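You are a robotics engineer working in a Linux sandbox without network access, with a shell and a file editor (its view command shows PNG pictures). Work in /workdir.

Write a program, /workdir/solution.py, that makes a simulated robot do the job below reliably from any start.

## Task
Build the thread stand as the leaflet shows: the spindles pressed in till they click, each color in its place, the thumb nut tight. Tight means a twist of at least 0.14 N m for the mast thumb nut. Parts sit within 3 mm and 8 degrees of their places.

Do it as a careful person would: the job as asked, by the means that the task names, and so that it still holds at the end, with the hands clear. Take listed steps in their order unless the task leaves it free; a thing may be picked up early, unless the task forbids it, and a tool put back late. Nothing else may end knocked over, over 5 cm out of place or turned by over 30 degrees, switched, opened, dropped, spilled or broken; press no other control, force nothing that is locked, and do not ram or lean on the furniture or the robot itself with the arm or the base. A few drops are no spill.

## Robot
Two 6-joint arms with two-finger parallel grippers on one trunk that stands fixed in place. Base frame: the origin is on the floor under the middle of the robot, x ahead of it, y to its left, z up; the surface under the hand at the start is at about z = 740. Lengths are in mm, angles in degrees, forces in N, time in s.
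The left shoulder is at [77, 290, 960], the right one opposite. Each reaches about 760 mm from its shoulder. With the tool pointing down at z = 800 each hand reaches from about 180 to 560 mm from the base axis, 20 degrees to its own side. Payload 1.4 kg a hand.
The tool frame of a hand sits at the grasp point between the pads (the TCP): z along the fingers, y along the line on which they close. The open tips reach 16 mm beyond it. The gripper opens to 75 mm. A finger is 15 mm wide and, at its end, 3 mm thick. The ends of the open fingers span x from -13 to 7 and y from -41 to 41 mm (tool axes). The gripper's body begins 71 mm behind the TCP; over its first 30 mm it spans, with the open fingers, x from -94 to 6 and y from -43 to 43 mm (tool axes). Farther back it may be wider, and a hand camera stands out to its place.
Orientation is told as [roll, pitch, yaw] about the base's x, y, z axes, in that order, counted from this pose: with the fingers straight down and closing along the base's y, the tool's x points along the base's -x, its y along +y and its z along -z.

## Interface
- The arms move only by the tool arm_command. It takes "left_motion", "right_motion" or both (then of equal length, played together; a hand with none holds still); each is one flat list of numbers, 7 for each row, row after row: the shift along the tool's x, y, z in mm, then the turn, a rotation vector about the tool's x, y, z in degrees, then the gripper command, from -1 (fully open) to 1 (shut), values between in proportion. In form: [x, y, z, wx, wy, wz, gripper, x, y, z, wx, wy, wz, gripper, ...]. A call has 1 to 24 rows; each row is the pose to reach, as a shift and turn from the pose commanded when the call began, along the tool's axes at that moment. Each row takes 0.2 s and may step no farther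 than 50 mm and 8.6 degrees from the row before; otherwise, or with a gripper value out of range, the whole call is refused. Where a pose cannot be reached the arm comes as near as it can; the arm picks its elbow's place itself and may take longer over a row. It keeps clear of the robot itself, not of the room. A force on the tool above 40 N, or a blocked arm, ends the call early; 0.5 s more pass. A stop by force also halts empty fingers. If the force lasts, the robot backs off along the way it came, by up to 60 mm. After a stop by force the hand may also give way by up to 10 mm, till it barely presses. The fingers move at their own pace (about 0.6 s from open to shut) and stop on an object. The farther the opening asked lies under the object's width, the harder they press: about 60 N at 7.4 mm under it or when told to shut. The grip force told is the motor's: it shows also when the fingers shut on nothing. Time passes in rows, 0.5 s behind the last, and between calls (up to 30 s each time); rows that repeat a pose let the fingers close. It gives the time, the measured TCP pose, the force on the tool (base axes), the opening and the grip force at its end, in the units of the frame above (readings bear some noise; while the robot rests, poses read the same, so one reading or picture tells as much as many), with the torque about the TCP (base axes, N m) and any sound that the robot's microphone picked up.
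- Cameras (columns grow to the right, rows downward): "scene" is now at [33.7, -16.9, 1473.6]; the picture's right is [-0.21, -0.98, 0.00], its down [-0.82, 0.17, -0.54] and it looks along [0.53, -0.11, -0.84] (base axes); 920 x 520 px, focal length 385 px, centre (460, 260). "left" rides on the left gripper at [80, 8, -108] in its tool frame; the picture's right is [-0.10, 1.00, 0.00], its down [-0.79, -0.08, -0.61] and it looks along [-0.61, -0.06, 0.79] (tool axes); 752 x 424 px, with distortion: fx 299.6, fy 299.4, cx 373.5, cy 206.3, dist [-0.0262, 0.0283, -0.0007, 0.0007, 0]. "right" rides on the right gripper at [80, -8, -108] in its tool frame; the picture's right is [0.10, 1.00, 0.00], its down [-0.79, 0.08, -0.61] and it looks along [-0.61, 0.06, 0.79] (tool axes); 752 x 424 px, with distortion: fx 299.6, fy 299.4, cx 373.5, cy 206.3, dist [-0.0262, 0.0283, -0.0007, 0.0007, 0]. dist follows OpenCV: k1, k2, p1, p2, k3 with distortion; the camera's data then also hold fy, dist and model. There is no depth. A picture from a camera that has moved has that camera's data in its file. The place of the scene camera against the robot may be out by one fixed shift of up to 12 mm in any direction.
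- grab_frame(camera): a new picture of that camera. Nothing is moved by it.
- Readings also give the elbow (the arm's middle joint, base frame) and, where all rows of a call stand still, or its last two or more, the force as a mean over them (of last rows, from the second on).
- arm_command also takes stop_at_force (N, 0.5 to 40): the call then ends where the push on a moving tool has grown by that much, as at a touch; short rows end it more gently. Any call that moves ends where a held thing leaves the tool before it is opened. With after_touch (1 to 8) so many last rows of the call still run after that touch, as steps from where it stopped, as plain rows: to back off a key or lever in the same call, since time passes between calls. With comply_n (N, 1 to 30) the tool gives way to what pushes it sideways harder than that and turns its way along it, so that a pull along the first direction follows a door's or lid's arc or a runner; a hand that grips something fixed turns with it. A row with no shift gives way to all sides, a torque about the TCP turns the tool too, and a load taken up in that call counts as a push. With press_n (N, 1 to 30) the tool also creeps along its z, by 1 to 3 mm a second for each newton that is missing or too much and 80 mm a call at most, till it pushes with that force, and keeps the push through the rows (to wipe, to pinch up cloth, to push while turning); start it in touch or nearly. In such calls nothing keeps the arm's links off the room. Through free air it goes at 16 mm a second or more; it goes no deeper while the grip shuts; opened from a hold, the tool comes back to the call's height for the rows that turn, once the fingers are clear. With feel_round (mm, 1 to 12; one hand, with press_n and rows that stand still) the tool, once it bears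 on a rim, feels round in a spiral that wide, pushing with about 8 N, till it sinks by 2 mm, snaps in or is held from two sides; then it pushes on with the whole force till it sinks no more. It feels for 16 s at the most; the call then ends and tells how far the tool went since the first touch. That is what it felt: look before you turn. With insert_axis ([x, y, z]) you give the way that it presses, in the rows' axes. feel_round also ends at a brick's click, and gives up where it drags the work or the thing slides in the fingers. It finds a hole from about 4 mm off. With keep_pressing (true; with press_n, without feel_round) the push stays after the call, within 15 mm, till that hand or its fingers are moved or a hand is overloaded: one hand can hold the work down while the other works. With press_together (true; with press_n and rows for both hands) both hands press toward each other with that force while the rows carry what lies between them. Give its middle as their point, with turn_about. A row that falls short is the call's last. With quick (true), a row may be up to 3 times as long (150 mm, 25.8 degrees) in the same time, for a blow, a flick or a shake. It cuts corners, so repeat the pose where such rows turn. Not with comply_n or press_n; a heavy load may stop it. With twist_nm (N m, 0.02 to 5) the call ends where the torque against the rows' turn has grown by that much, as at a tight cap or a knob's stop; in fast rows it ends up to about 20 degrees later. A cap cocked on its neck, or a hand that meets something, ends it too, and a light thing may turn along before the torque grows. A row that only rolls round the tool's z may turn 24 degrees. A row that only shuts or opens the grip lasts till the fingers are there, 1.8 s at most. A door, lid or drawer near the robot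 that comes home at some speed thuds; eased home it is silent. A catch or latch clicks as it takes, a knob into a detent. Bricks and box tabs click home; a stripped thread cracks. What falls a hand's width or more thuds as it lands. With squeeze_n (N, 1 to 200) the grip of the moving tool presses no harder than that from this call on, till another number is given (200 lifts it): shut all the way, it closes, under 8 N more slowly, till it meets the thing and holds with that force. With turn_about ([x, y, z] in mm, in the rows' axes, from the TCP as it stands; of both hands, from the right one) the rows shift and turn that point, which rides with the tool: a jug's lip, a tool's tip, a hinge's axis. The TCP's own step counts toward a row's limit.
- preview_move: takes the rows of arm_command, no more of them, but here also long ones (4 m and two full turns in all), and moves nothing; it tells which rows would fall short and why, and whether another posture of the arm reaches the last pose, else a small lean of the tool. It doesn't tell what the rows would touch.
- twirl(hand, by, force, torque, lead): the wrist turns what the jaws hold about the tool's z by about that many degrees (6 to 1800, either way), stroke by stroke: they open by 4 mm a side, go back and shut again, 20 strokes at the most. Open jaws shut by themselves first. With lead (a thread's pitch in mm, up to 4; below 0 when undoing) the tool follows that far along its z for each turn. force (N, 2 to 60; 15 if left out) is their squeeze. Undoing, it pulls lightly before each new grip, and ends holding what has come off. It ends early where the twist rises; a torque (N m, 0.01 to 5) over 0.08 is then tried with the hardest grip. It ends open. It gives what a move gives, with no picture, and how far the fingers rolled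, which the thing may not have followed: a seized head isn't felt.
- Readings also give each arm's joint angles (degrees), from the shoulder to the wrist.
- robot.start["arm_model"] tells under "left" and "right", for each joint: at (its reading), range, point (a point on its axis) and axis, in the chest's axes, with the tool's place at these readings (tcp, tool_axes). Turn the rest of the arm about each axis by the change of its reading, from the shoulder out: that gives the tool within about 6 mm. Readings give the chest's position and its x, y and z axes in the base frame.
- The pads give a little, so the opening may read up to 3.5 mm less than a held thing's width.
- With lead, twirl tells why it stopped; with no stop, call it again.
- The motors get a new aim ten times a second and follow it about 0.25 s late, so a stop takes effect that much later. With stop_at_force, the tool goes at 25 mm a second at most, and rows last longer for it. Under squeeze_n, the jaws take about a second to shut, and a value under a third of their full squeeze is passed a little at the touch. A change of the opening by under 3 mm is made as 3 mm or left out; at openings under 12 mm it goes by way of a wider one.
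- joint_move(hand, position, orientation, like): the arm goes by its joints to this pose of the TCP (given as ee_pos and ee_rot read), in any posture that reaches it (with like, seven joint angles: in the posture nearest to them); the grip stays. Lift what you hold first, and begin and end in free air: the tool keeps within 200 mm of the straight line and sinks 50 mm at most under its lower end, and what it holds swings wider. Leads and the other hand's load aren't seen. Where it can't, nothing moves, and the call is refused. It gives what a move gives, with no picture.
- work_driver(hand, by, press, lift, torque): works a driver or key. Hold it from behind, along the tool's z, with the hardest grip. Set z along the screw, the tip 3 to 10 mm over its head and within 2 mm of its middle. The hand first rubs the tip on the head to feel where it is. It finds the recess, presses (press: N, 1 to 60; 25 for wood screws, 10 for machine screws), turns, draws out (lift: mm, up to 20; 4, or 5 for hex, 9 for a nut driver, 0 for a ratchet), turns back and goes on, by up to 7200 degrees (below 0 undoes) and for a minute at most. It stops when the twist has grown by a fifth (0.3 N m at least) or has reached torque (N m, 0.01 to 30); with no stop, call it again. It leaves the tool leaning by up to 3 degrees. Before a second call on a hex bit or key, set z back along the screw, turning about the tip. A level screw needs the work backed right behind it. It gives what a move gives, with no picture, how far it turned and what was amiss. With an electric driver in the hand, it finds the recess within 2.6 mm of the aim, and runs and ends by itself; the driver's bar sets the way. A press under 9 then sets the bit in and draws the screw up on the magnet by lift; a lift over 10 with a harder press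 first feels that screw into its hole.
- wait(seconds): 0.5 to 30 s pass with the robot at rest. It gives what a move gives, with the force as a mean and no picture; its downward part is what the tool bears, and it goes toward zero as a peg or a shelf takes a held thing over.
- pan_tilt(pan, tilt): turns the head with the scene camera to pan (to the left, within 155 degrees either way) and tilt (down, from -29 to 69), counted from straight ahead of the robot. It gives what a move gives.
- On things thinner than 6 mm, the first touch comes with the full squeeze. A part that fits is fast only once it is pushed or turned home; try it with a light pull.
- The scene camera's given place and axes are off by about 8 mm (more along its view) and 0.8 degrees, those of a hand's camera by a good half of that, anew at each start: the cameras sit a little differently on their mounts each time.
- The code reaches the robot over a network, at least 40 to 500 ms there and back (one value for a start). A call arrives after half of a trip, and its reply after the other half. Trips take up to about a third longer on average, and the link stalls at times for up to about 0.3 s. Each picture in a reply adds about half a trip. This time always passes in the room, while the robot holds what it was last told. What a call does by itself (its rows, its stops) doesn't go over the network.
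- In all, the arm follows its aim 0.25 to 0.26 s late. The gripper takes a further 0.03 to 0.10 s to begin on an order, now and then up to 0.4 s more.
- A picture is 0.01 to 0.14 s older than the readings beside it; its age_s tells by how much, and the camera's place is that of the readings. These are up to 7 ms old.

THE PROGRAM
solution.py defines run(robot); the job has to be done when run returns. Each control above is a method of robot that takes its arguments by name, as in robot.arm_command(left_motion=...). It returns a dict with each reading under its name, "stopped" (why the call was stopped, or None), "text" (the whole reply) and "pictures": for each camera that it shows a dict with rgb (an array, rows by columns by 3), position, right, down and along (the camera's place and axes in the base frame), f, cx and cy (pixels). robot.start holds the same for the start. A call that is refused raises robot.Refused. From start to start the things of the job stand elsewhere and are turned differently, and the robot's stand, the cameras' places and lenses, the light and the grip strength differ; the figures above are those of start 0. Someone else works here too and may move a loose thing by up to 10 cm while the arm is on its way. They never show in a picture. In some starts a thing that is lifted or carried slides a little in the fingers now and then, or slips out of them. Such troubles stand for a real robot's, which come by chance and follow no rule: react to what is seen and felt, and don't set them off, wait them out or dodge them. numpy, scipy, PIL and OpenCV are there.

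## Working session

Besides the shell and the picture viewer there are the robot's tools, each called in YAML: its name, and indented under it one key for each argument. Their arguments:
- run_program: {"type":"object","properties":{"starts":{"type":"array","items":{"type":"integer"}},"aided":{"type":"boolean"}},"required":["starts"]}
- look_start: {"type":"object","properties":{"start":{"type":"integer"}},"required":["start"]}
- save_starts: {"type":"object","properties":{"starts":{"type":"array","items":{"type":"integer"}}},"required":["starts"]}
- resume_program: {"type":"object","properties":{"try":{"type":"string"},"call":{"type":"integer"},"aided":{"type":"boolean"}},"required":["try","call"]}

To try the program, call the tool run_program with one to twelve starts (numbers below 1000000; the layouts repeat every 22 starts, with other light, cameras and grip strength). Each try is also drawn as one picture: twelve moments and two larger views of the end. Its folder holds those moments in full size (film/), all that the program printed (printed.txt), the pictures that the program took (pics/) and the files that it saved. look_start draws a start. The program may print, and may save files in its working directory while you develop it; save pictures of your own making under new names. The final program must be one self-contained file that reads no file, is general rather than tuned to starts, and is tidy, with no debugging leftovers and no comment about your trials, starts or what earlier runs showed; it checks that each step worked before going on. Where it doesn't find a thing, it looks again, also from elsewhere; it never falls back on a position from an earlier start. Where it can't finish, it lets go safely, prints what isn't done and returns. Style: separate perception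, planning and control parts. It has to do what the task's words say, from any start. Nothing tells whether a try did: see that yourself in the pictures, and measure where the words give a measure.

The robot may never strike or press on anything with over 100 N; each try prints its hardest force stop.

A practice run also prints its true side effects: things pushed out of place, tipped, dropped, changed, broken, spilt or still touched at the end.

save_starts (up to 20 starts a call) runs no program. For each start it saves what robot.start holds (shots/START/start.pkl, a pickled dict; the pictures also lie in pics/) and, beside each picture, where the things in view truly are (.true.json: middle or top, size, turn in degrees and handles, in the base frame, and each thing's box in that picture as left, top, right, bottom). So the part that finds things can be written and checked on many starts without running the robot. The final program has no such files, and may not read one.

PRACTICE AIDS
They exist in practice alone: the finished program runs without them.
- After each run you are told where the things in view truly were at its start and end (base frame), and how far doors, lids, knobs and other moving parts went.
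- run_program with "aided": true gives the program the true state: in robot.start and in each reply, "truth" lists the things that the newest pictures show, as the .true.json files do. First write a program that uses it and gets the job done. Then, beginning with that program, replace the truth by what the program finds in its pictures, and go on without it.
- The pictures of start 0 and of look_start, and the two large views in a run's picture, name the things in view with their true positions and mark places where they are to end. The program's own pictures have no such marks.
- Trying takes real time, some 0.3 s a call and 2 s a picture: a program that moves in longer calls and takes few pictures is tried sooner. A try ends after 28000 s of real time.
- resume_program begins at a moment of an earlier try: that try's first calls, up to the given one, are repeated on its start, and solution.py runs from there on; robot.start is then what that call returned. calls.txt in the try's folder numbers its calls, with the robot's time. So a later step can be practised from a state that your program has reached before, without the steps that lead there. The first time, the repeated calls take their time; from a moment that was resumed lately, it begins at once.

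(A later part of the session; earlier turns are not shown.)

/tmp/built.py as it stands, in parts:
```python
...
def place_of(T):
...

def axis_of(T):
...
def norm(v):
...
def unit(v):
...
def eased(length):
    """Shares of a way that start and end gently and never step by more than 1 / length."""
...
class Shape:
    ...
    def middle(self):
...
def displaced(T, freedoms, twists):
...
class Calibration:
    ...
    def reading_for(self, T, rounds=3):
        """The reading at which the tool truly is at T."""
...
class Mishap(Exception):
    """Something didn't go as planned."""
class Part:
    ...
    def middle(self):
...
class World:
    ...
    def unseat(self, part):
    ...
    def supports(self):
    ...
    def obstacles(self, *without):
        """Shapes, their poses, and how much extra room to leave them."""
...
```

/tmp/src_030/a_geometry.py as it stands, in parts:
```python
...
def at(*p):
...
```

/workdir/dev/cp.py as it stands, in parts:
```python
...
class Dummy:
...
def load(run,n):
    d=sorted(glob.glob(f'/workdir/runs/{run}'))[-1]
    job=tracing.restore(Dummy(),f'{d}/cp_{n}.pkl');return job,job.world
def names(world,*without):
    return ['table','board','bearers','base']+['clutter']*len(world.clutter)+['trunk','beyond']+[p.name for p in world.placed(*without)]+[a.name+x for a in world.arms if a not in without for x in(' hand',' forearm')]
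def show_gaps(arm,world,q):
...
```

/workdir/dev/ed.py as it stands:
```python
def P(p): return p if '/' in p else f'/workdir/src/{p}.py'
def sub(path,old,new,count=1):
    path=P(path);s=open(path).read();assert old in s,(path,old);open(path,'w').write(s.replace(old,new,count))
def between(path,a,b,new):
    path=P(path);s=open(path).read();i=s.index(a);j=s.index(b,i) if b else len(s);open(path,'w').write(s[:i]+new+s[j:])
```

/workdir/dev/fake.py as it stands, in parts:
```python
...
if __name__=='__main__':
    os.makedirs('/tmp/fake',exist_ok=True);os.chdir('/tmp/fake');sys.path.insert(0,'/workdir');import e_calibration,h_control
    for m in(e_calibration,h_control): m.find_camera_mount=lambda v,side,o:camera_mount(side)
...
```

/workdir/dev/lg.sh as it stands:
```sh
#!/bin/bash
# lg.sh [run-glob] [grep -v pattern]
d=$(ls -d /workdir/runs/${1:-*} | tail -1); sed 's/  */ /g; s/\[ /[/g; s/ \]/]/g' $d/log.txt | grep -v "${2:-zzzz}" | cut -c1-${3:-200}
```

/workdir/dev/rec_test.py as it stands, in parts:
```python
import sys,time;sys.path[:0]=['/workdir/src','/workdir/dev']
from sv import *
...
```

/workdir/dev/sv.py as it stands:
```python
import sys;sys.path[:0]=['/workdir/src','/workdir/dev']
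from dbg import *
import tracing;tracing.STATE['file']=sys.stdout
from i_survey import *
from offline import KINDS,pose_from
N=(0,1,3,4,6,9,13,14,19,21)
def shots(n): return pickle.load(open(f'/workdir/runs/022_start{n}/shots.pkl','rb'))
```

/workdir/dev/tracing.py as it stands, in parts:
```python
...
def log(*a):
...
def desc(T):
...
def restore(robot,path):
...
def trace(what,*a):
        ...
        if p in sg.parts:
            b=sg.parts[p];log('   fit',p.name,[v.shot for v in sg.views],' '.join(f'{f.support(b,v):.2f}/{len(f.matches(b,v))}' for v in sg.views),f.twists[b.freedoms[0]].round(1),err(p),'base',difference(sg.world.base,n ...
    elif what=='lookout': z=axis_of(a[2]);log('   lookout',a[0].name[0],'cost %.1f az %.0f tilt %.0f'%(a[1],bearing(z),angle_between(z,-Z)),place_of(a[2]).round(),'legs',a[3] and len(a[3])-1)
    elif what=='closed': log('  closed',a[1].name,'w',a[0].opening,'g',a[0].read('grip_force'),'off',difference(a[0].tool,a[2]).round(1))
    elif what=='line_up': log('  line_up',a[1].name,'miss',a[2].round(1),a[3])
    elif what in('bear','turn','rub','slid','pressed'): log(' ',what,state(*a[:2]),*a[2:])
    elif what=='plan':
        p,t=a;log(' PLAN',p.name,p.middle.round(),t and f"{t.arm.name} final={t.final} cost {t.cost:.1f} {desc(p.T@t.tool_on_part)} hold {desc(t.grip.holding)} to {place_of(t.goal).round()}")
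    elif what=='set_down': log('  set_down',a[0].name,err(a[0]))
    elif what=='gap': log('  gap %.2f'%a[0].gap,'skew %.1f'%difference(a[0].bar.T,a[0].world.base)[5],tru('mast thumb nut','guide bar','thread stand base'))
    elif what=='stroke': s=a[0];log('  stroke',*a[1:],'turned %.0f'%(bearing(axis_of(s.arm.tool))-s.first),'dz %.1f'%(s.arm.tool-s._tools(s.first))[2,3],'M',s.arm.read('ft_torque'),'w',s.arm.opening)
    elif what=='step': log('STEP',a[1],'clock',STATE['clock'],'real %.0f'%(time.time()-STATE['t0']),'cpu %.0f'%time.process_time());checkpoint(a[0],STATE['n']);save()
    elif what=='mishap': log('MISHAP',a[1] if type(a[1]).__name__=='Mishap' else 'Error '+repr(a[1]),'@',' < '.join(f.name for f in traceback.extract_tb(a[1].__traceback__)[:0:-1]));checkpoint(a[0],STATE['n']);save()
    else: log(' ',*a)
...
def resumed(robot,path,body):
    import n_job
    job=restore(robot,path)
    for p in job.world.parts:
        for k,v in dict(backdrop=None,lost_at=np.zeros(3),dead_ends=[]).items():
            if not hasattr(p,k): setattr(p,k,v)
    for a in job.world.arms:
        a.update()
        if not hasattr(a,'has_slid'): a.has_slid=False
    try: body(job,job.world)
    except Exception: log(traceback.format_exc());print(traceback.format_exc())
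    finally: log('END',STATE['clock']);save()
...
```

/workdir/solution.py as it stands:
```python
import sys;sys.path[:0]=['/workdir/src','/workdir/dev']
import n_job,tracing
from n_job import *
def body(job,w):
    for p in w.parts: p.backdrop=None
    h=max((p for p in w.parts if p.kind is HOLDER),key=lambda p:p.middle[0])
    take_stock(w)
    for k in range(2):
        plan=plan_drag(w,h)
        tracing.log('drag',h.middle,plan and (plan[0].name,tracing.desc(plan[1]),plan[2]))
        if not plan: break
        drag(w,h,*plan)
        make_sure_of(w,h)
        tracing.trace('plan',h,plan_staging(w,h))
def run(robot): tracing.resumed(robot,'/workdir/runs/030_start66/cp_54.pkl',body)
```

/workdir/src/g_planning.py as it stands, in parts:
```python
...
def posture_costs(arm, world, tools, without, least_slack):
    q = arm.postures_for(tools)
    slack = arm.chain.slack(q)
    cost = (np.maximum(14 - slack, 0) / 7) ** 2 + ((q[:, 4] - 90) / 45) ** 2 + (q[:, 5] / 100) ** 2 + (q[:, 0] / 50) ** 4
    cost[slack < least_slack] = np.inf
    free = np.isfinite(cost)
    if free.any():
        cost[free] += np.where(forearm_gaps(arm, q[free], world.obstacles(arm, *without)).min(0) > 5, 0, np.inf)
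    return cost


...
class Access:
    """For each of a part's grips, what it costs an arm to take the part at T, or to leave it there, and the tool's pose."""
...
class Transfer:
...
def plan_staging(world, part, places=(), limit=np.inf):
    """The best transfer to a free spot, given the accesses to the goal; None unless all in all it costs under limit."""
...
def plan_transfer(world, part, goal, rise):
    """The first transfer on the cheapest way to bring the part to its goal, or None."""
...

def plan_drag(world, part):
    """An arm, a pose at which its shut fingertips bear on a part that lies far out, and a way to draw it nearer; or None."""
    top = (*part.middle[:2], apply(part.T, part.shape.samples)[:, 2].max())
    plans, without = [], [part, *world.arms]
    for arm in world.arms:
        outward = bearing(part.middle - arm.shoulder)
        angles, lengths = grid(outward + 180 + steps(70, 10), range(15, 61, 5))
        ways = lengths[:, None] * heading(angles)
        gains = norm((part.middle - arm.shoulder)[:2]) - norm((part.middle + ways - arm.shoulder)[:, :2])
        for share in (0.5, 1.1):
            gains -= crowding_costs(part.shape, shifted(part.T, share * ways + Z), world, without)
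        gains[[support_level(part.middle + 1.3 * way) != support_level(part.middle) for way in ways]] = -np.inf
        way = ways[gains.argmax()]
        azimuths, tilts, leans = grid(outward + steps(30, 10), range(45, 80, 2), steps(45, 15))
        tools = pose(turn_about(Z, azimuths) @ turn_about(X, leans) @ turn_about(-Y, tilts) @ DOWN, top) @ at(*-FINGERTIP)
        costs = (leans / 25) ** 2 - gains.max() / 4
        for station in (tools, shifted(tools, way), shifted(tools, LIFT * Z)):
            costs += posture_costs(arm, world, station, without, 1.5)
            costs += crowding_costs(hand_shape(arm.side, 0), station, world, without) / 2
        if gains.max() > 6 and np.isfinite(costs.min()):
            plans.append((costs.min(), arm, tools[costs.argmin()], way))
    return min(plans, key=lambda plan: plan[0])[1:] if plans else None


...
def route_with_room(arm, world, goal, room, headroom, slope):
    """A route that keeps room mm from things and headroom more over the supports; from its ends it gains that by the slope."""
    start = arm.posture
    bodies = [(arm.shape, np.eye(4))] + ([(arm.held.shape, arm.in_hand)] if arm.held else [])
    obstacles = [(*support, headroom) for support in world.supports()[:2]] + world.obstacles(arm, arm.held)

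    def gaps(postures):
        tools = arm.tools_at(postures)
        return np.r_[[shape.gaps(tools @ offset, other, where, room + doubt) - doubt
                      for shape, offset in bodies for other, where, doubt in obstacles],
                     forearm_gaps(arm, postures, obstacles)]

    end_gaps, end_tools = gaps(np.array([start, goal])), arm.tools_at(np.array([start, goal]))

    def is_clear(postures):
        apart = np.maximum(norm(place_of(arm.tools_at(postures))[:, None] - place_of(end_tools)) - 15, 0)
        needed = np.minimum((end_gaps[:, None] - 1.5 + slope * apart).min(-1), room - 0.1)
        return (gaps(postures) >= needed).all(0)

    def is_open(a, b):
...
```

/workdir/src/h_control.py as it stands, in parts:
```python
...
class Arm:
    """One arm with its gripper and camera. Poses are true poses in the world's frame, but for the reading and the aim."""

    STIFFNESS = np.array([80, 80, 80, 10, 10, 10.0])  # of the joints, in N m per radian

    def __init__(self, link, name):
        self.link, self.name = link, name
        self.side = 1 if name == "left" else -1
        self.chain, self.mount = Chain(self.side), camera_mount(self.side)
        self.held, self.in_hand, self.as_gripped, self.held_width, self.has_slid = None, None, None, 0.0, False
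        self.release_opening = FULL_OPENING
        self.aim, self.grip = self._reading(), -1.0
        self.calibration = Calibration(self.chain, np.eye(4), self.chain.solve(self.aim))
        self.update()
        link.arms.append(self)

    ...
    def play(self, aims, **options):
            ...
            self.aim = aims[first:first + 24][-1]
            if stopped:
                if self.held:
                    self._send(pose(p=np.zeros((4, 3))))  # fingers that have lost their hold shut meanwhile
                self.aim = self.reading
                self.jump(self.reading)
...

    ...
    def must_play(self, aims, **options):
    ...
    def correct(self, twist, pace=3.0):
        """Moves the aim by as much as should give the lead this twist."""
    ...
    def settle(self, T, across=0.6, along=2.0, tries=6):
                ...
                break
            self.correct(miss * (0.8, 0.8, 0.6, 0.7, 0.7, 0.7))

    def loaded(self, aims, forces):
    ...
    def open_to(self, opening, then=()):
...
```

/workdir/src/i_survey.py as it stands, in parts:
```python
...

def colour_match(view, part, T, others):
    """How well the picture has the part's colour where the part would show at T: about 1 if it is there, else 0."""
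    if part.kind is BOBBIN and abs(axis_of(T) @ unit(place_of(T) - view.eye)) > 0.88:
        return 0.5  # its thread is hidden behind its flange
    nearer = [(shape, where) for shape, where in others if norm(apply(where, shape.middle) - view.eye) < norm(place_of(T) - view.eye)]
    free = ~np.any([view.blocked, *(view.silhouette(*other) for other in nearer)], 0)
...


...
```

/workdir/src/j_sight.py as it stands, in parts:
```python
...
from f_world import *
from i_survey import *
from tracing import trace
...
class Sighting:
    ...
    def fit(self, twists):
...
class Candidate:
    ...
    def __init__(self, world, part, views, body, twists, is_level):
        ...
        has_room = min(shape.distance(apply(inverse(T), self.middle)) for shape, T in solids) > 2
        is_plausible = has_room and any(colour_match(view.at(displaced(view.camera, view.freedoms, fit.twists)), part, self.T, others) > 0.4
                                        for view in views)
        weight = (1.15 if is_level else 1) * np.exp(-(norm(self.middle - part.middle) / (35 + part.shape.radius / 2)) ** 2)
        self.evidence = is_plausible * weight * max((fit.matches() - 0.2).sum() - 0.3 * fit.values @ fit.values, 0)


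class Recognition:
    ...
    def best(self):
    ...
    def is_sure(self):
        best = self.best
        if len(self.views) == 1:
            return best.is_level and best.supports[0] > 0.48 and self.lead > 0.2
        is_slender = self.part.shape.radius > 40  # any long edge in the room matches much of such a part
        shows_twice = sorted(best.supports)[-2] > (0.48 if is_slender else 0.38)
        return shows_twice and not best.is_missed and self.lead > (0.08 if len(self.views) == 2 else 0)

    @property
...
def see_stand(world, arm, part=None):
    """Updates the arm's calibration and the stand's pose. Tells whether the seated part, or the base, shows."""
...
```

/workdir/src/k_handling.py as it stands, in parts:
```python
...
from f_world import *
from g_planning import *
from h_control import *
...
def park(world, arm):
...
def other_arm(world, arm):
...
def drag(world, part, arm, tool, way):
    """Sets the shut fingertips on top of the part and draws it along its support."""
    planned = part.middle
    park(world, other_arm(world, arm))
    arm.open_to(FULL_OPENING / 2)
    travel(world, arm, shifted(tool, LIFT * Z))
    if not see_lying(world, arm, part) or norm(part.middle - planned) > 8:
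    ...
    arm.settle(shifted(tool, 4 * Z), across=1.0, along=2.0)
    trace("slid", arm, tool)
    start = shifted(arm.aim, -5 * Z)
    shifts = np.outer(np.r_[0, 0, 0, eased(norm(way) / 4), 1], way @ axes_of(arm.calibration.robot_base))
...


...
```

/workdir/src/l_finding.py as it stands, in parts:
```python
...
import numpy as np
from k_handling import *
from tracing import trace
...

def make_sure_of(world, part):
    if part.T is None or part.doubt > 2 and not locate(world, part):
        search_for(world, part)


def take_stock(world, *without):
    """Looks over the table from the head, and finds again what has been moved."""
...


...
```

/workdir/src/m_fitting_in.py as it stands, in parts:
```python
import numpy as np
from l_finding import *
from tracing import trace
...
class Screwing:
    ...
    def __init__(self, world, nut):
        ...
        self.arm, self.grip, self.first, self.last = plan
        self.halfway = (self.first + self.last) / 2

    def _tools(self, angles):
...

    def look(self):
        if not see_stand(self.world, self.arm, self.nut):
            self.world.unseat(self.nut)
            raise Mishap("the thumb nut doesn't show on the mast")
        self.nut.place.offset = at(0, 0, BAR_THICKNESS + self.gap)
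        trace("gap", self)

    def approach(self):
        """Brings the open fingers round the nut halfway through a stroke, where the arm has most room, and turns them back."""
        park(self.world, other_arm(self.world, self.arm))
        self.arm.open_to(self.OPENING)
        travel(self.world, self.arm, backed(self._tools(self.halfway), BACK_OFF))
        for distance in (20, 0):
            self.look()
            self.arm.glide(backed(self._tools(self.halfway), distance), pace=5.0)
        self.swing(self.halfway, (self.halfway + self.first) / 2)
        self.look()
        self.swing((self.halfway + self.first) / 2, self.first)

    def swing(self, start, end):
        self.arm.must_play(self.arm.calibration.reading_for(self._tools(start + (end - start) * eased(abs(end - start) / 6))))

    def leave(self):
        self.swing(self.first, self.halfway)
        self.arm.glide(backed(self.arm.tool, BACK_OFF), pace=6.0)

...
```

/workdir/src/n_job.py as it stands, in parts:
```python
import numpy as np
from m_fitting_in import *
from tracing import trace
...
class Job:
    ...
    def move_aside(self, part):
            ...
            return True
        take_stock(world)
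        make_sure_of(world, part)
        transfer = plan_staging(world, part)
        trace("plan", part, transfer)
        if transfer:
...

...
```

```bash
cd /workdir; cat > /tmp/e3.py <<'E'
import sys;sys.path[:0]=['/workdir/dev']
from ed import *
sub('i_survey','''    if part.kind is BOBBIN and abs(axis_of(T) @ unit(place_of(T) - view.eye)) > 0.88:
        return 0.5  # its thread is hidden behind its flange
''','')
sub('i_survey','''def colour_match(view, part, T, others):''','''def shows_colour(view, part, T):
    """Whether the part's colour can be seen: the bobbin's thread is hidden from near its axis."""
    return part.kind is not BOBBIN or abs(axis_of(T) @ unit(place_of(T) - view.eye)) < 0.87


def colour_match(view, part, T, others):''')
sub('j_sight','''        is_plausible = has_room and any(colour_match(view.at(displaced(view.camera, view.freedoms, fit.twists)), part, self.T, others) > 0.4
                                        for view in views)
''','''        self.colours = [colour_match(view.at(displaced(view.camera, view.freedoms, fit.twists)), part, self.T, others)
                        for view in views if shows_colour(view, part, self.T)]
        is_plausible = has_room and max(self.colours, default=1) > 0.4
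''')
sub('j_sight','''        best = self.best
        if len(self.views) == 1:''','''        best = self.best
        if best.is_missed or not best.colours:
            return False
        if len(self.views) == 1:''')
sub('j_sight','''        shows_twice = sorted(best.supports)[-2] > (0.48 if is_slender else 0.38)
        return shows_twice and not best.is_missed and self.lead > (0.08 if len(self.views) == 2 else 0)
''','''        return sorted(best.supports)[-2] > (0.48 if is_slender else 0.38) and self.lead > (0.08 if len(self.views) == 2 else 0)
''')
E
python3 /tmp/e3.py; cat dev/rec_test.py; dev/lg.sh 030_start45 "zzz" 190 | grep  "MISHAP\|STEP\|gap\|stroke" | tail -40
```

```text
import sys,time;sys.path[:0]=['/workdir/src','/workdir/dev']
from sv import *
from j_sight import *
import tracing,j_sight
j_sight.trace=lambda *a:None
rng=np.random.default_rng(0)
def test(S,name,kindname):
    out=[]
    tr={}
    for s in S:
        for t in s['truth']:
            if t['name'] in KINDS: tr.setdefault((t['name'],tuple(np.round(np.array(t['centre'])/15))),(t,S[-1]['origin']))
    for (nm,_),(t,o) in tr.items():
        c=np.array(t['centre'])-o
        if c[2]>35 or abs(c[0])<60 and abs(c[1])<110: continue
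        vs=[]
        for s in S:
            if s['cam']=='scene' or not any(u['name']==nm and norm(np.array(u['centre'])-t['centre'])<3 for u in s['truth']): continue
            v=load_view(s);d=norm(c-v.eye);px=v.project(c)
            if d<330 and norm((px-v.centre)/(300,170))<1 and v.is_free(px[None])[0]: v.freedoms=[Freedom(c,scatter(.8,.1))];vs.append((d,v))
        vs=[v for d,v in sorted(vs,key=lambda e:e[0])]
        if not vs: continue
        w=World();k=KINDS[nm];col=nm.split()[0] if 'thread cone' in nm else None
        p=Part(k,k.resting((*(c[:2]+rng.normal(size=2)*4),support_level(c)),0,0),12,col);r=Recognition(w,p)
        second=[v for v in vs if angle_between(c-v.eye,c-vs[0].eye)>25][:1]
        for v in [vs[0]]+second:
            t0=time.time();r.add(v);m=apply(r.best.T,(0,0,29) if col else k.shape.middle);tilt=angle_between(axis_of(r.best.T),Z)
            bad=norm(m-c)>4.5 or min(abs(tilt-t['tilt']),abs(180-tilt-t['tilt']) if k is BOBBIN else 999)>8
            if bad or not r.is_sure and (r.best.is_level or len(r.views)>1): print(name,nm,len(r.views),'BAD' if bad else 'ok','SURE' if r.is_sure else '-',np.array(r.best.supports),r.best.is_level,'lead %.2f col %.1f'%(r.lead,r.best.evidence),(m-c).round(1),round(tilt),t['tilt'],'%.1fs'%(time.time()-t0))
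            out.append(r.lead)
            if r.is_sure: break
    return out
for n in N[int(sys.argv[1])::2]: o=test(shots(n),n,None);print(n,len(o),min(o))
for n in (11,2,12,15)[int(sys.argv[1])::2]: o=test(pickle.load(open(f'runs/023_start{n}/shots.pkl','rb'))[:20],n,None);print(n,len(o),min(o))
#1203 gap -0.24 skew -0.9 bar[7.5 1. 204.] y-92.0 t0 nut[38.5 0. 216.] y-140.0 t0 base[-0.5 0. 20.] y-90.0 t0
#1219 gap 0.03 skew 1.4 bar[7.5 -1. 204.] y-89.0 t0 nut[38.5 0. 216.] y-139.0 t0 base[-0.5 0. 20.] y-90.0 t0
#1221 gap -0.23 skew 1.6 bar[7.5 -1. 204.] y-89.0 t0 nut[38.5 0. 216.] y-139.0 t0 base[-0.5 0. 20.] y-90.0 t0
#1224 gap 0.01 skew 1.5 bar[7.5 -1. 204.] y-89.0 t0 nut[38.5 0. 216.] y-139.0 t0 base[-0.5 0. 20.] y-90.0 t0
#1225 STEP run down clock 2664.9 real 3934 cpu 350
#1227 stroke 20 False turned -111 dz -1.6 M [-0.04 -0.04 0.01] w 26.4
#1229 gap -0.00 skew 0.5 bar[7.5 0. 204.] y-90.0 t0 nut[38.5 0. 216.] y110.0 t0 base[-0.5 0. 20.] y-90.0 t0
#1232 stroke 20 True turned -60 dz -1.0 M [0.01 0.01 0.01] w 27.0
#1234 gap -0.31 skew 1.2 bar[7.5 0. 204.] y-90.0 t0 nut[38.5 0. 215.] y50.0 t0 base[-0.5 0. 20.] y-90.0 t0
#1238 stroke 32 False turned -24 dz -0.6 M [0.02 0.04 0.2] w 26.8
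#1240 MISHAP the thumb nut doesn't show on the mast @ look < tighten < fasten
#1252 STEP nut on clock 2746.9 real 4153 cpu 359
#1257 gap -0.36 skew -0.3 bar[7.5 0. 204.] y-91.0 t0 nut[38.5 0. 215.] y37.0 t0 base[-0.5 0. 20.] y-90.0 t0
#1259 gap -0.61 skew 0.3 bar[7.5 0. 204.] y-91.0 t0 nut[38.5 0. 215.] y37.0 t0 base[-0.5 0. 20.] y-90.0 t0
#1262 gap 0.11 skew -0.2 bar[7.5 0. 204.] y-91.0 t0 nut[38.5 0. 215.] y37.0 t0 base[-0.5 0. 20.] y-90.0 t0
#1264 MISHAP the thumb nut doesn't show on the mast @ look < run_down < fasten
#1276 STEP nut on clock 2806.5 real 4224 cpu 369
#1281 gap -0.46 skew -0.2 bar[7.5 0. 204.] y-91.0 t0 nut[38.5 0. 215.] y37.0 t0 base[-0.5 0. 20.] y-90.0 t0
#1283 gap -0.47 skew -0.1 bar[7.5 0. 204.] y-91.0 t0 nut[38.5 0. 215.] y37.0 t0 base[-0.5 0. 20.] y-90.0 t0
#1286 gap -0.35 skew 0.0 bar[7.5 0. 204.] y-91.0 t0 nut[38.5 0. 215.] y37.0 t0 base[-0.5 0. 20.] y-90.0 t0
#1288 MISHAP the thumb nut doesn't show on the mast @ look < run_down < fasten
#1300 STEP nut on clock 2866.8 real 4292 cpu 380
#1305 gap -0.39 skew -0.2 bar[7.5 0. 204.] y-91.0 t0 nut[38.5 0. 215.] y37.0 t0 base[-0.5 0. 20.] y-90.0 t0
#1307 gap -0.48 skew 0.1 bar[7.5 0. 204.] y-91.0 t0 nut[38.5 0. 215.] y37.0 t0 base[-0.5 0. 20.] y-90.0 t0
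#1310 gap 0.33 skew 0.1 bar[7.5 0. 204.] y-91.0 t0 nut[38.5 0. 215.] y37.0 t0 base[-0.5 0. 20.] y-90.0 t0
#1312 gap -0.14 skew 0.0 bar[7.5 0. 204.] y-91.0 t0 nut[38.5 0. 215.] y37.0 t0 base[-0.5 0. 20.] y-90.0 t0
#1312 STEP run down clock 2894.3 real 4322 cpu 385
#1316 stroke 20 True turned -1 dz 0.5 M [-0.02 -0.04 -0.03] w 26.4
#1318 MISHAP the thumb nut doesn't show on the mast @ look < tighten < fasten
#1329 STEP nut on clock 2934.3 real 4384 cpu 393
#1334 gap -0.28 skew -0.4 bar[7.5 0. 204.] y-91.0 t0 nut[38.5 0. 215.] y36.0 t0 base[-0.5 0. 20.] y-90.0 t0
#1336 gap -0.51 skew -0.4 bar[7.5 0. 204.] y-91.0 t0 nut[38.5 0. 215.] y36.0 t0 base[-0.5 0. 20.] y-90.0 t0
#1339 gap 0.18 skew -0.4 bar[7.5 0. 204.] y-91.0 t0 nut[38.5 0. 215.] y36.0 t0 base[-0.5 0. 20.] y-90.0 t0
#1341 MISHAP the thumb nut doesn't show on the mast @ look < run_down < fasten
#1352 STEP nut on clock 2993.5 real 4453 cpu 405
#1357 gap -0.32 skew -0.5 bar[7.5 0. 204.] y-91.0 t0 nut[38.5 0. 215.] y36.0 t0 base[-0.5 0. 20.] y-90.0 t0
#1359 gap -0.71 skew -0.3 bar[7.5 0. 204.] y-91.0 t0 nut[38.5 0. 215.] y36.0 t0 base[-0.5 0. 20.] y-90.0 t0
#1362 gap 0.03 skew -0.3 bar[7.5 0. 204.] y-91.0 t0 nut[38.5 0. 215.] y36.0 t0 base[-0.5 0. 20.] y-90.0 t0
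#1364 MISHAP the thumb nut doesn't show on the mast @ look < run_down < fasten
#1364 MISHAP the thumb nut doesn't show on the mast @ look < run_down < fasten < persist < persist < run
```

```bash
cd /workdir; cat > /tmp/e4.py <<'E'
import sys;sys.path[:0]=['/workdir/dev']
from ed import *
sub('m_fitting_in','''        self.halfway = (self.first + self.last) / 2
''','''        self.angle = self.halfway = (self.first + self.last) / 2
''')
sub('m_fitting_in','''    def look(self):
        if not see_stand(self.world, self.arm, self.nut):
            self.world.unseat(self.nut)
            raise Mishap("the thumb nut doesn't show on the mast")
        self.nut.place.offset = at(0, 0, BAR_THICKNESS + self.gap)
        trace("gap", self)
''','''    def look(self):
        """Corrects where the nut is; from halfway through a stroke if the bar hides it from here."""
        if see_stand(self.world, self.arm, self.nut):
            self.nut.place.offset = at(0, 0, BAR_THICKNESS + self.gap)
            trace("gap", self)
        elif self.angle != self.halfway:
            angle = self.angle
            self.swing(self.halfway)
            self.look()
            self.swing(angle)
        else:
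            self.world.unseat(self.nut)
            raise Mishap("the thumb nut doesn't show on the mast")
''')
sub('m_fitting_in','''        self.swing(self.halfway, (self.halfway + self.first) / 2)
        self.look()
        self.swing((self.halfway + self.first) / 2, self.first)

    def swing(self, start, end):
        self.arm.must_play(self.arm.calibration.reading_for(self._tools(start + (end - start) * eased(abs(end - start) / 6))))

    def leave(self):
        self.swing(self.first, self.halfway)
''','''        self.swing((self.halfway + self.first) / 2)
        self.look()
        self.swing(self.first)

    def swing(self, angle):
        angles = self.angle + (angle - self.angle) * eased(abs(angle - self.angle) / 6)
        self.arm.must_play(self.arm.calibration.reading_for(self._tools(angles)))
        self.angle = angle

    def leave(self):
        self.swing(self.halfway)
''')
sub('n_job','''        take_stock(world)
        make_sure_of(world, part)
        transfer = plan_staging(world, part)
''','''        take_stock(world)
        bring_within_reach(world, part)
        transfer = plan_staging(world, part)
''')
sub('n_job','''            make_sure_of(world, part)
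            goal, rise''','''            bring_within_reach(world, part)
            goal, rise''')
sub('l_finding','''def take_stock(''','''def bring_within_reach(world, part):
    """Makes sure where the part lies, and draws it nearer while it is too far out for a good grip."""
    make_sure_of(world, part)
    for _ in range(3):
        plan = is_far_out(world, part) and plan_drag(world, part)
        trace("note", "drag", part.name, part.middle, plan and plan[2])
        if not plan:
            break
        drag(world, part, *plan)
        make_sure_of(world, part)


def take_stock(''')
sub('g_planning','''def plan_drag(''','''def is_far_out(world, part):
    """Whether a round part stands so far out that no hand gets a good grip on it."""
    if not (part.kind.round and part.level) or min(norm((part.middle - arm.shoulder)[:2]) for arm in world.arms) < 640:
        return False
    costs = [grip.cost for grip in part.kind.grips]
    return min((Access(arm, world, part, part.T, True).costs + costs).min() for arm in world.arms) > 4.5


def plan_drag(''')
sub('k_handling','''    trace("slid", arm, tool)
    start''','''    start''')
E
python3 /tmp/e4.py; sed -i 's/        trace("note", "drag", part.name, part.middle, plan and plan\[2\])/        plan is False or trace("note", "drag", part.name, part.middle, plan and plan[2])/' src/l_finding.py; cat dev/build.py; export OMP_NUM_THREADS=1 OPENBLAS_NUM_THREADS=1; (python3 dev/rec_test.py 0 > /tmp/r0 2>&1 &  python3 dev/rec_test.py 1 > /tmp/r1 2>&1; wait; cat /tmp/r0 /tmp/r1)
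```

```text
"joins src/ into one self-contained file: build.py [out]"
import sys,glob,re,ast
HEAD='''"""Builds the thread stand as its leaflet shows.

The file goes from geometry and models through perception and planning to control; the job itself comes last.
"""
'''
imports,bodies=set(),[]
for f in sorted(glob.glob('/workdir/src/*.py')):
    lines=[]
    for l in open(f).read().split('\n'):
        if re.match(r'(from|import) ',l):
            if not re.match(r'from ([a-z]_\w+|tracing) import',l): imports.add(l)
        elif not re.match(r'\s*trace\(',l): lines.append(l)
    bodies.append('\n'.join(lines).strip('\n'))
froms={}
for l in imports:
    if l.startswith('from'): m,n=re.match(r'from (\S+) import (.*)',l).groups();froms.setdefault(m,set()).update(n.split(', '))
every=sorted(l for l in imports if l.startswith('import'))+[f"from {m} import {', '.join(sorted(n))}" for m,n in sorted(froms.items())]
std=[l for l in every if not re.search('numpy|scipy|cv2',l)]
text=HEAD+'\n'+'\n'.join(std)+'\n\n'+'\n'.join(l for l in every if l not in std)+'\n\n'+'\n\n\n'.join(bodies)+'\n'
tree=ast.parse(text);names=[n.name for n in tree.body if isinstance(n,(ast.FunctionDef,ast.ClassDef))]
assert len(names)==len(set(names)),[n for n in names if names.count(n)>1]
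defs=[n.name for n in ast.walk(tree) if isinstance(n,(ast.FunctionDef,ast.ClassDef))]+re.findall(r'^([A-Z_]+) =',text,re.M)
print('unused:',[n for n in set(defs) if not n.startswith('__') and n!='run' and len(re.findall(r'\b'+n+r'\b',text))<2])
assert 'trace' not in text
open(sys.argv[1] if len(sys.argv)>1 else '/workdir/solution.py','w').write(text);print(text.count('\n'),'lines; longest',max(map(len,text.split('\n'))))
0 cone holder 1 ok - [0.5] True lead 0.63 col 74.0 [ 0.4 -0.   0.5] 0 0 1.4s
0 8 0.29349238511495346
3 wound bobbin 1 ok - [0.7] True lead 0.44 col 118.5 [ 0.6  0.3 -0.1] 0 0 0.8s
3 8 0.2187826593532203
6 wound bobbin 1 ok - [0.7] True lead 0.51 col 128.1 [ 0.2  0.  -0.1] 0 0 0.7s
6 9 0.4093625819686098
13 8 0.27557264633719336
19 8 0.31594251525119643
11 wound bobbin 1 BAD - [0.4] False lead 0.09 col 19.5 [ 21.1  -5.2 -10.9] 24 1 0.9s
11 9 0.08917548086221481
12 mast thumb nut 1 ok - [0.6] True lead 0.18 col 55.9 [ 0.4 -0.1  0.6] 0 0 1.2s
12 wound bobbin 1 BAD - [0.5] False lead 0.25 col 35.0 [ 20.4   0.5 -14.2] 31 1 0.9s
12 10 0.17954305023216754
1 9 0.26784386213918937
4 cone holder 1 BAD - [0.6] False lead 0.02 col 45.0 [  6.8  -4.9 -15.3] 138 21 1.5s
4 8 0.01857262394994714
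9 8 0.4101962780061992
14 wound bobbin 1 ok - [0.7] True lead 0.49 col 125.9 [ 0.4  0.6 -0.1] 0 0 0.8s
14 9 0.3223187767786942
21 cone holder 1 BAD SURE [0.7] True lead 0.75 col 130.7 [3.5 3.1 0.3] 0 0 1.3s
21 wound bobbin 1 ok - [0.6] True lead 0.49 col 103.2 [-0.5 -0.1 -0.1] 0 0 0.9s
21 9 0.30280137759066317
2 cone holder 1 BAD SURE [0.7] True lead 0.78 col 121.1 [ 7.3 -0.2  0.8] 0 0 1.7s
2 8 0.2880791393834095
15 wound bobbin 1 BAD - [0.5] False lead 0.41 col 35.3 [  8.   21.  -24.5] 39 1 0.8s
15 9 0.3186618143559533
```

```bash
cd /workdir; cat dev/sv.py; grep -n "jpg" dev/*.py | cut -c1-160; ls runs/035_start66 runs/035_start66/pics | head -40; cat dev/ov.py
```

```text
import sys;sys.path[:0]=['/workdir/src','/workdir/dev']
from dbg import *
import tracing;tracing.STATE['file']=sys.stdout
from i_survey import *
from offline import KINDS,pose_from
N=(0,1,3,4,6,9,13,14,19,21)
def shots(n): return pickle.load(open(f'/workdir/runs/022_start{n}/shots.pkl','rb'))
dev/dbg.py:53:    if 'rgb' not in s: s['rgb']=cv2.imdecode(s['jpg'],1)
dev/tracing.py:23:    SHOTS.append(dict(jpg=cv2.imencode('.png',view.rgb.astype(np.uint8))[1],camera=view.camera,focal=view.focal,centre=view.centre,dist=view.d
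runs/035_start66:
calls.txt
film
film.png
log.txt
pics
printed.txt
shots.pkl
solution.py

runs/035_start66/pics:
072_left.json
072_left.png
076_scene.json
076_scene.png
081_left.json
081_left.png
095_left.json
095_left.png
100_left.json
100_left.png
113_left.json
113_left.png
"ov.py run idx cols scale [box]: shots with the fitted items"
import sys;sys.path[:0]=['/workdir/src','/workdir/dev']
from dbg import *
from c_things import *
SH={k.name:k.shape for k in (BOBBIN,NUT,HOLDER,CONE,SPINDLE,MAST,BAR)};SH['base']=BASE
S=pickle.load(open(sys.argv[1]+'/shots.pkl','rb'));idx=eval(sys.argv[2]);cols=int(sys.argv[3]);sc=float(sys.argv[4]);box=eval(sys.argv[5]) if len(sys.argv)>5 else None
ims=[]
for i in idx:
    v=load_view(S[i]);its=[(BOARD,np.eye(4))]+[(SH[n],T) for n,T in S[i]['items']]
    b=box
    if box and len(box)==2: b=around(v,box[0],box[1])
    ims.append(draw(v,its,sc,b,S[i]['cam']!='scene',f"{i} {S[i]['tag']}",its))
mont(ims,cols,'/workdir/v/m.png')
```

```bash
cd /workdir; sed -n 50,62p dev/dbg.py; cat > /tmp/e5.py <<'E'
import sys;sys.path[:0]=['/workdir/dev']
from ed import *
sub('/workdir/dev/tracing.py',"jpg=cv2.imencode('.png',view.rgb.astype(np.uint8))[1]","jpg=cv2.imencode('.jpg',view.rgb.astype(np.uint8),[cv2.IMWRITE_JPEG_QUALITY,96,cv2.IMWRITE_JPEG_SAMPLING_FACTOR,cv2.IMWRITE_JPEG_SAMPLING_FACTOR_444])[1]")
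sub('/workdir/dev/tracing.py',"    elif what=='set_down'","    elif what=='drag': log('  DRAG',a[0].name,a[0].middle.round(),a[1].name,desc(a[2]),a[3].round())\n    elif what=='set_down'")
sub('l_finding','''        plan is False or trace("note", "drag", part.name, part.middle, plan and plan[2])
''','')
sub('k_handling','''    planned = part.middle
    park(world, other_arm(world, arm))
    arm.open_to(FULL''','''    planned = part.middle
    trace("drag", part, arm, tool, way)
    park(world, other_arm(world, arm))
    arm.open_to(FULL''')
E
python3 /tmp/e5.py; python3 -c "
import cv2;i=cv2.imread('runs/035_start66/pics/072_left.png');print(len(cv2.imencode('.png',i)[1]),len(cv2.imencode('.jpg',i,[cv2.IMWRITE_JPEG_QUALITY,96,cv2.IMWRITE_JPEG_SAMPLING_FACTOR,cv2.IMWRITE_JPEG_SAMPLING_FACTOR_444])[1]))"; export OMP_NUM_THREADS=1 OPENBLAS_NUM_THREADS=1; dev/lg.sh 030_start65 "look" 190 | grep -n "blue cone\|STEP\|MISHAP" | head -60
```

```text
    a=unit([-.6093,-.0600*s,.7906]);r=unit([-.0977*s,.9952,0]);d=unit(np.cross(a,r));r=np.cross(d,a)
    return pose(np.c_[r,d,a],[81.2,7.3*s,-107.9])
def load_view(s):
    if 'rgb' not in s: s['rgb']=cv2.imdecode(s['jpg'],1)
    C=s['camera'];v=View(dict(rgb=s['rgb'],f=s['focal'][0],fy=s['focal'][1],cx=s['centre'][0]+.5,cy=s['centre'][1]+.5,dist=s['dist'],right=C[:3,0],down=C[:3,1],along=C[:3,2],position=C[:3,3]))
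    v.blocked=np.unpackbits(s['blocked'])[:v.blocked.size].reshape(v.blocked.shape);return v
460662 115641
12:#49 recognise blue cone [14] sup [0.8] lvl True lead 0.65 ev 176 SURE [-40. -405. 20.] err[0.1 0.6 -0.] tilt 0.1/0
13:#49 STEP ready clock 122.9 real 124 cpu 25
40:#113 STEP bobbin clock 277.7 real 303 cpu 38
59:#167 STEP mast clock 399.1 real 460 cpu 44
77:#203 STEP spindle clock 486.0 real 578 cpu 52
100:#246 STEP spindle clock 595.8 real 762 cpu 59
118:#283 STEP spindle clock 689.9 real 893 cpu 69
137:#319 STEP cone holder clock 780.6 real 1017 cpu 77
154:#354 STEP cone holder clock 868.2 real 1127 cpu 85
171:#388 STEP cone holder clock 949.1 real 1232 cpu 94
178:#407 MISHAP the red cone slipped out of the right hand @ check_hold < play < must_play < follow < travel < set_down < fetch < install
188:#441 MISHAP the fingers missed the red cone @ take < fetch < install
198:#471 MISHAP arm_command was refused: row 16 steps farther than a row can; nothing moved @ call < _send < play < must_play < nudge < correct < settle < take < fetch < install
207:#497 MISHAP arm_command was refused: row 20 steps farther than a row can; nothing moved @ call < _send < play < must_play < nudge < correct < settle < take < fetch < install
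214:#521 MISHAP arm_command was refused: row 21 steps farther than a row can; nothing moved @ call < _send < play < must_play < nudge < correct < settle < take < fetch < install
220:#543 MISHAP arm_command was refused: row 22 steps farther than a row can; nothing moved @ call < _send < play < must_play < nudge < correct < settle < take < fetch < install
226:#565 MISHAP arm_command was refused: row 23 steps farther than a row can; nothing moved @ call < _send < play < must_play < nudge < correct < settle < take < fetch < install
232:#587 MISHAP arm_command was refused: row 24 steps farther than a row can; nothing moved @ call < _send < play < must_play < nudge < correct < settle < take < fetch < install
238:#609 MISHAP arm_command was refused: row 22 steps farther than a row can; nothing moved @ call < _send < play < must_play < nudge < correct < settle < take < fetch < install
239:#609 MISHAP arm_command was refused: row 22 steps farther than a row can; nothing moved @ call < _send < play < must_play < nudge < correct < settle < take < fetch < install < persist < pers
```

```bash
cd /workdir; dev/lg.sh 030_start65 "look" 220 | awk -F'[# ]' '$2>388 && $2<500'
```

```text
#393 base 0.7420706382478095 [-0.1 0.08 0. 0. 0. -0.02]
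#393 PLAN red cone [-136. -221. 8.] right final=False cost 4.8 az-179 tilt4 lean-0 hold az180 tilt100 lean0 to [-10. -233. 22.]
#396 fit red cone [93] 0.71/224 [0.4 0. 0.1 0. -0. -0.] err[0.1 0.1 0.3] tilt 96.4/96 base [-0.6 0.2 -0.1]
#398 fit red cone [94] 0.71/237 [-0.2 -0. -0.1 0. -0. -0.] err[-0.1 0. 0.3] tilt 96.4/96 base [-0.6 0.2 -0.1]
#402 closed red cone w 40.3 g 22.6 off [-1.2 -0.2 -0.9 -0. 0.3 0.1]
#405 ! arm_command stopped in row 16 (right hand): the held thing left the tool; the commanded pose is now the measured one
#407 MISHAP the red cone slipped out of the right hand @ check_hold < play < must_play < follow < travel < set_down < fetch < install
#409 base 0.7533878897341413 [-0.13 0.03 0. 0. 0. -0.03]
#410 base 0.7531254444053106 [-0.15 0.04 0. 0. 0. -0.04]
#413 recognise red cone [95] sup [0.62] lvl False lead 0.61 ev 113 - [-261. -276. 8.] err[-1.2 0.1 0.2] tilt 93.8/97
#415 recognise red cone [95, 96] sup [0.58 0.59] lvl True lead 0.57 ev 228 SURE [-261. -276. 8.] err[-1.3 0.2 0.4] tilt 95.8/97
#415 PLAN red cone [-261. -276. 8.] right final=True cost 1.1 az143 tilt41 lean-0 hold az0 tilt55 lean0 to [-26. 76. 26.]
#418 fit red cone [97] 0.73/186 [-1.6 -0.8 0.2 -0. -0. 0.1] err[-2.9 -0.6 0.6] tilt 95.8/97 base [-0.5 0.1 -0.1]
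#420 fit red cone [98] 0.73/207 [1.3 0.4 0.1 0. 0. -0.] err[-1.7 -0.2 0.7] tilt 95.8/97 base [-0.5 0.1 -0.1]
#429 ! arm_command the right forearm leant on something, up to 6 N
#437 closed red cone w 0.0 g 0.0 off [-25.2 84.8 1.9 0.4 -0.8 -0.1]
#441 MISHAP the fingers missed the red cone @ take < fetch < install
#443 base 0.7373842228687264 [0.09 0.17 0. 0. 0. -0.15]
#445 base 0.7382070497554287 [0.05 0.16 0. 0. 0. -0.15]
#445 moved? yellow cone
#447 recognise yellow cone [99] sup [0.71] lvl True lead 0.71 ev 116 SURE [-126. -158. 8.] err[0.2 -0.2 0.2] tilt 96.4/96
#449 recognise red cone [100] sup [0.04] lvl True lead 0.00 ev 0 - [-262. -242. 8.] err[-47.2 -69.7 0.8] tilt 95.8/96
#453 recognise red cone [101] sup [0.69] lvl True lead 0.55 ev 91 SURE [-215. -173. 8.] err[-0.5 -1. 0.3] tilt 96.2/96
#453 PLAN red cone [-215. -173. 8.] right final=True cost 4.1 az128 tilt28 lean10 hold az0 tilt70 lean0 to [-26. 75. 26.]
#456 fit red cone [102] 0.65/122 [-0.3 -0.2 0.1 -0. -0.1 0.2] err[-0.7 -1.2 0.4] tilt 96.1/96 base [-0.6 0.1 -0.1]
#458 fit red cone [103] 0.65/122 [0. -0.1 0.1 -0. -0. 0.1] err[-0.7 -1.3 0.5] tilt 96.1/96 base [-0.6 0.1 -0.1]
#471 MISHAP arm_command was refused: row 16 steps farther than a row can; nothing moved @ call < _send < play < must_play < nudge < correct < settle < take < fetch < install
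#473 base 0.7533623429524663 [-0.15 0.06 0. 0. 0. -0.1]
#475 base 0.756729030248543 [-0.18 0.07 0. 0. 0. -0.1]
#475 moved? yellow cone
#477 recognise yellow cone [104] sup [0.72] lvl True lead 0.56 ev 150 SURE [-127. -158. 8.] err[-0.6 -0.3 0.1] tilt 96.4/96
#479 recognise red cone [105] sup [0.65] lvl True lead 0.58 ev 83 SURE [-216. -174. 8.] err[-1. -1.6 0.7] tilt 96.2/96
#479 PLAN red cone [-216. -174. 8.] right final=True cost 4.0 az129 tilt28 lean10 hold az0 tilt70 lean0 to [-26. 75. 26.]
#482 fit red cone [106] 0.69/107 [-0. 0.2 0.1 0. 0.1 -0.4] err[-1. -1.4 0.8] tilt 96.2/96 base [-0.6 0.1 -0.1]
#484 fit red cone [107] 0.68/111 [0.2 0.1 0.1 0. 0. 0.2] err[-0.8 -1.3 0.9] tilt 96.2/96 base [-0.6 0.2 -0.1]
#497 MISHAP arm_command was refused: row 20 steps farther than a row can; nothing moved @ call < _send < play < must_play < nudge < correct < settle < take < fetch < install
#499 base 0.7496936379735963 [-0.17 0.09 0. 0. 0. -0.11]
```

```bash
cd /workdir; cat > /tmp/e6.py <<'E'
import sys;sys.path[:0]=['/workdir/dev']
from ed import *
sub('h_control','''        self.release_opening = FULL_OPENING
''','''        self.release_opening, self.snags = FULL_OPENING, []
''')
sub('h_control','''    """One arm with its gripper and camera. Poses are true poses in the world's frame, but for the reading and the aim."""
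''','''    """One arm with its gripper and camera. Poses are true poses in the world's frame, but for the reading and the aim.

    snags are the postures at which it was held up by something unforeseen.
    """
''')
sub('h_control','''        if stopped:
            raise Mishap(f"the {self.name} arm was stopped: {stopped}")
''','''        if stopped:
            self.snags.append(self.posture)
            raise Mishap(f"the {self.name} arm was stopped: {stopped}")
''')
sub('h_control','''                break
            self.correct(miss''','''                break
            if norm(miss[:3]) > 45:
                raise Mishap(f"the {self.name} hand isn't where it was sent")
            self.correct(miss''')
sub('g_planning','''    cost[slack < least_slack] = np.inf
''','''    cost += sum(8 * np.exp(-(norm(q - snag) / 30) ** 2) for snag in arm.snags)
    cost[slack < least_slack] = np.inf
''')
sub('g_planning','''        return (gaps(postures) >= needed).all(0)
''','''        return np.all([*(gaps(postures) >= needed), *(norm(postures - snag) > 12 for snag in snags)], 0)
''')
sub('g_planning','''    obstacles = [(*support, headroom) for support in world.supports()[:2]] + world.obstacles(arm, arm.held)
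''','''    obstacles = [(*support, headroom) for support in world.supports()[:2]] + world.obstacles(arm, arm.held)
    snags = [snag for snag in arm.snags if min(norm(snag - start), norm(snag - goal)) > 15]
''')
sub('/workdir/dev/tracing.py',"        if not hasattr(a,'has_slid'): a.has_slid=False","        if not hasattr(a,'snags'): a.snags=[]")
sub('/workdir/dev/cp.py',"    job=tracing.restore(Dummy(),f'{d}/cp_{n}.pkl');return","    job=tracing.restore(Dummy(),f'{d}/cp_{n}.pkl')\n    for a in job.world.arms: a.snags=getattr(a,'snags',[])\n    return")
E
python3 /tmp/e6.py; export OMP_NUM_THREADS=1 OPENBLAS_NUM_THREADS=1; grep -h "leant" runs/*/log.txt | sed 's/#[0-9]* *//' | sort | uniq -c | head; grep -n "line_up\|settle(" src/*.py | cut -c1-150; cat > /tmp/q.py <<'E'
import sys,time;sys.path[:0]=['/workdir/dev']
from cp import *
job,w=load('030_start65',441)
c=[p for p in w.parts if p.colour=='red'][0];print(c.middle)
hs=[p for p in w.seated if p.kind is HOLDER]
goal=hs[0].T@at(0,0,FLANGE)
tracing.trace('plan',c,plan_transfer(w,c,goal,80))
print(is_far_out(w,c))
E
python3 /tmp/q.py; cat dev/fake.py | head -30
```

```text
      1 ! arm_command the right forearm leant on something, up to 6 N
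src/h_control.py:196:    def settle(self, T, across=0.6, along=2.0, tries=6):
src/k_handling.py:72:    arm.settle(tool, across=1.0, along=1.2)
src/k_handling.py:104:    arm.settle(shifted(tool, 4 * Z), across=1.0, along=2.0)
src/k_handling.py:155:    arm.settle(shifted(goal, 5 * Z), across=2.0)
src/m_fitting_in.py:31:def line_up(world, arm, place):
src/m_fitting_in.py:40:        trace("line_up", arm, part, miss, "")
src/m_fitting_in.py:41:        arm.settle(raised(goal, hover))
src/m_fitting_in.py:64:    arm.settle(raised(goal, entry + HOVER))
src/m_fitting_in.py:122:        goal = line_up(world, arm, place)
src/m_fitting_in.py:151:    arm.settle(tool, across=0.8, along=3.0)
src/m_fitting_in.py:217:        arm.settle(start, across=1.5, along=1.5, tries=3)
[-261.59 -276.42    8.29]
#441  PLAN red cone [-262. -276.    8.] right final=True cost 1.1 az143 tilt41 lean-0 hold az0 tilt55 lean0 to [-26.  75.  26.]
False
"kinematic stand-in for the robot, for catching coding errors"
import sys,os,pickle,cv2
sys.path[:0]=['/workdir/src','/workdir/dev']
import e_calibration,c_things
e_calibration.find_camera_mount=lambda v,side,o:c_things.camera_mount(side)
from offline import *
from scipy.spatial.transform import Rotation
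TN={BOBBIN:'wound bobbin',NUT:'mast thumb nut',MAST:'square mast'}
COL={BOBBIN:(110,80,140),NUT:(30,30,30),HOLDER:(235,235,235),SPINDLE:(90,90,90),MAST:(120,120,125),BAR:(230,230,230),'red':(160,60,55),'blue':(67,98,150),'yellow':(201,167,60)}
class Fake:
    class Refused(Exception): pass
    def __init__(s,i):
        s.w,s.o=make(i);s.st=pickle.load(open(f'/workdir/shots/{i}/start.pkl','rb'));s.clock=0;s.held={'left':None,'right':None};s.op={'left':75.,'right':75.}
        s.T={h:pose(Rotation.from_euler('xyz',s.st[h+'_ee_rot'],degrees=True).as_matrix()@DOWN,s.st[h+'_ee_pos']) for h in s.op};s.aim=dict(s.T);s.W=at(*-s.o);s.heard='';s.start=s.reply()
    def reply(s):
        r=dict(stopped=None,text=s.heard,clock=s.clock,pictures={});s.heard=''
        for h,T in s.T.items(): r.update({h+'_ee_pos':place_of(T).round(1).tolist(),h+'_ee_rot':Rotation.from_matrix(axes_of(T)@DOWN).as_euler('xyz',degrees=True).round(1).tolist(),h+'_grip_width':s.op[h],h+'_grip_force':0,h+'_ft_force':[0,0,0],h+'_ft_torque':[0,0,0]})
        r['truth']=[dict(name=p.colour+' thread cone' if p.colour else TN.get(p.kind,p.name),centre=(apply(p.T,(0,0,29) if p.colour else p.shape.middle)+s.o).round().tolist(),yaw=float(bearing(axis_of(p.T))),tilt=round(float(angle_between(axis_of(p.T),Z)))) for p in s.w.parts]
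        return r
    def go(s,h,T):
        s.aim[h]=T
        if s.held[h]:
            p,ih=s.held[h];P=s.W@T@ih;seats=[(BOBBIN_SEAT,{BOBBIN:0}),(MAST_SEAT,{MAST:0,BAR:191,NUT:199})]+[(q,{SPINDLE:0,HOLDER:4,CONE:8}) for q in SPINDLE_SEATS]
            for S,d in seats:
                if p.kind in d and norm((p.T-S)[:2,3])<3 and P[2,3]<S[2,3]+d[p.kind]+p.kind.entry+(5.5 if p.kind is NUT else 0):
                    if p.kind is SPINDLE and P[2,3]<S[2,3]-8: s.heard='heard: snap'
                    G=p.kind.like(S,p.T);G[2,3]=max(P[2,3],S[2,3]+d[p.kind]+(5.5 if p.kind is NUT else 0));T=inverse(s.W)@G@inverse(ih)
            p.T=s.W@T@ih
        s.T[h]=T
    def joint_move(s,hand,position,orientation,like=None):
```

```bash
cd /workdir; for r in 031 032 033; do echo == $r; dev/lg.sh ${r}_start65 "look" 330 | head -24; done; cat runs/033_start65/solution.py | head -40
```

```text
== 031
== 032
== 033
import sys;sys.path[:0]=['/workdir/src','/workdir/dev']
from n_job import *
import pickle
def run(robot):
    link=Link(robot);L,A=Arm(link,'left'),Arm(link,'right')
    for a in (L,A): a.jump(parking_reading(a))
    A.jump(tool_pose((400,-300,880),0,20))
    rng=np.random.default_rng(0);out=[]
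    while len(out)<900:
        T=tool_pose((rng.uniform(150,340),rng.uniform(-560,120),rng.uniform(755,1000)),rng.uniform(-180,180),rng.uniform(0,60),rng.normal()*15)
        q=A.chain.solve(T)
        if A.chain.slack(q)<4 or A.shape.gaps(T[None],TRUNK,np.eye(4))[0]<1: continue
        q0=A.chain.solve(A.aim)
        way=A.chain.forward(np.linspace(q0,q,5)[1:])[0]
        rows=inverse(A.aim)@way;rows=np.c_[place_of(rows),turn_of(axes_of(rows)),np.full(4,-1.)]
        try: r=robot.preview_move(right_motion=rows.ravel().tolist());t=r['text']
        except robot.Refused as e: t='REF '+str(e)
        out.append((q,t))
    pickle.dump(out,open('prev.pkl','wb'))sed: can't read /workdir/runs/031_start65/log.txt: No such file or directory
sed: can't read /workdir/runs/032_start65/log.txt: No such file or directory
sed: can't read /workdir/runs/033_start65/log.txt: No such file or directory
```

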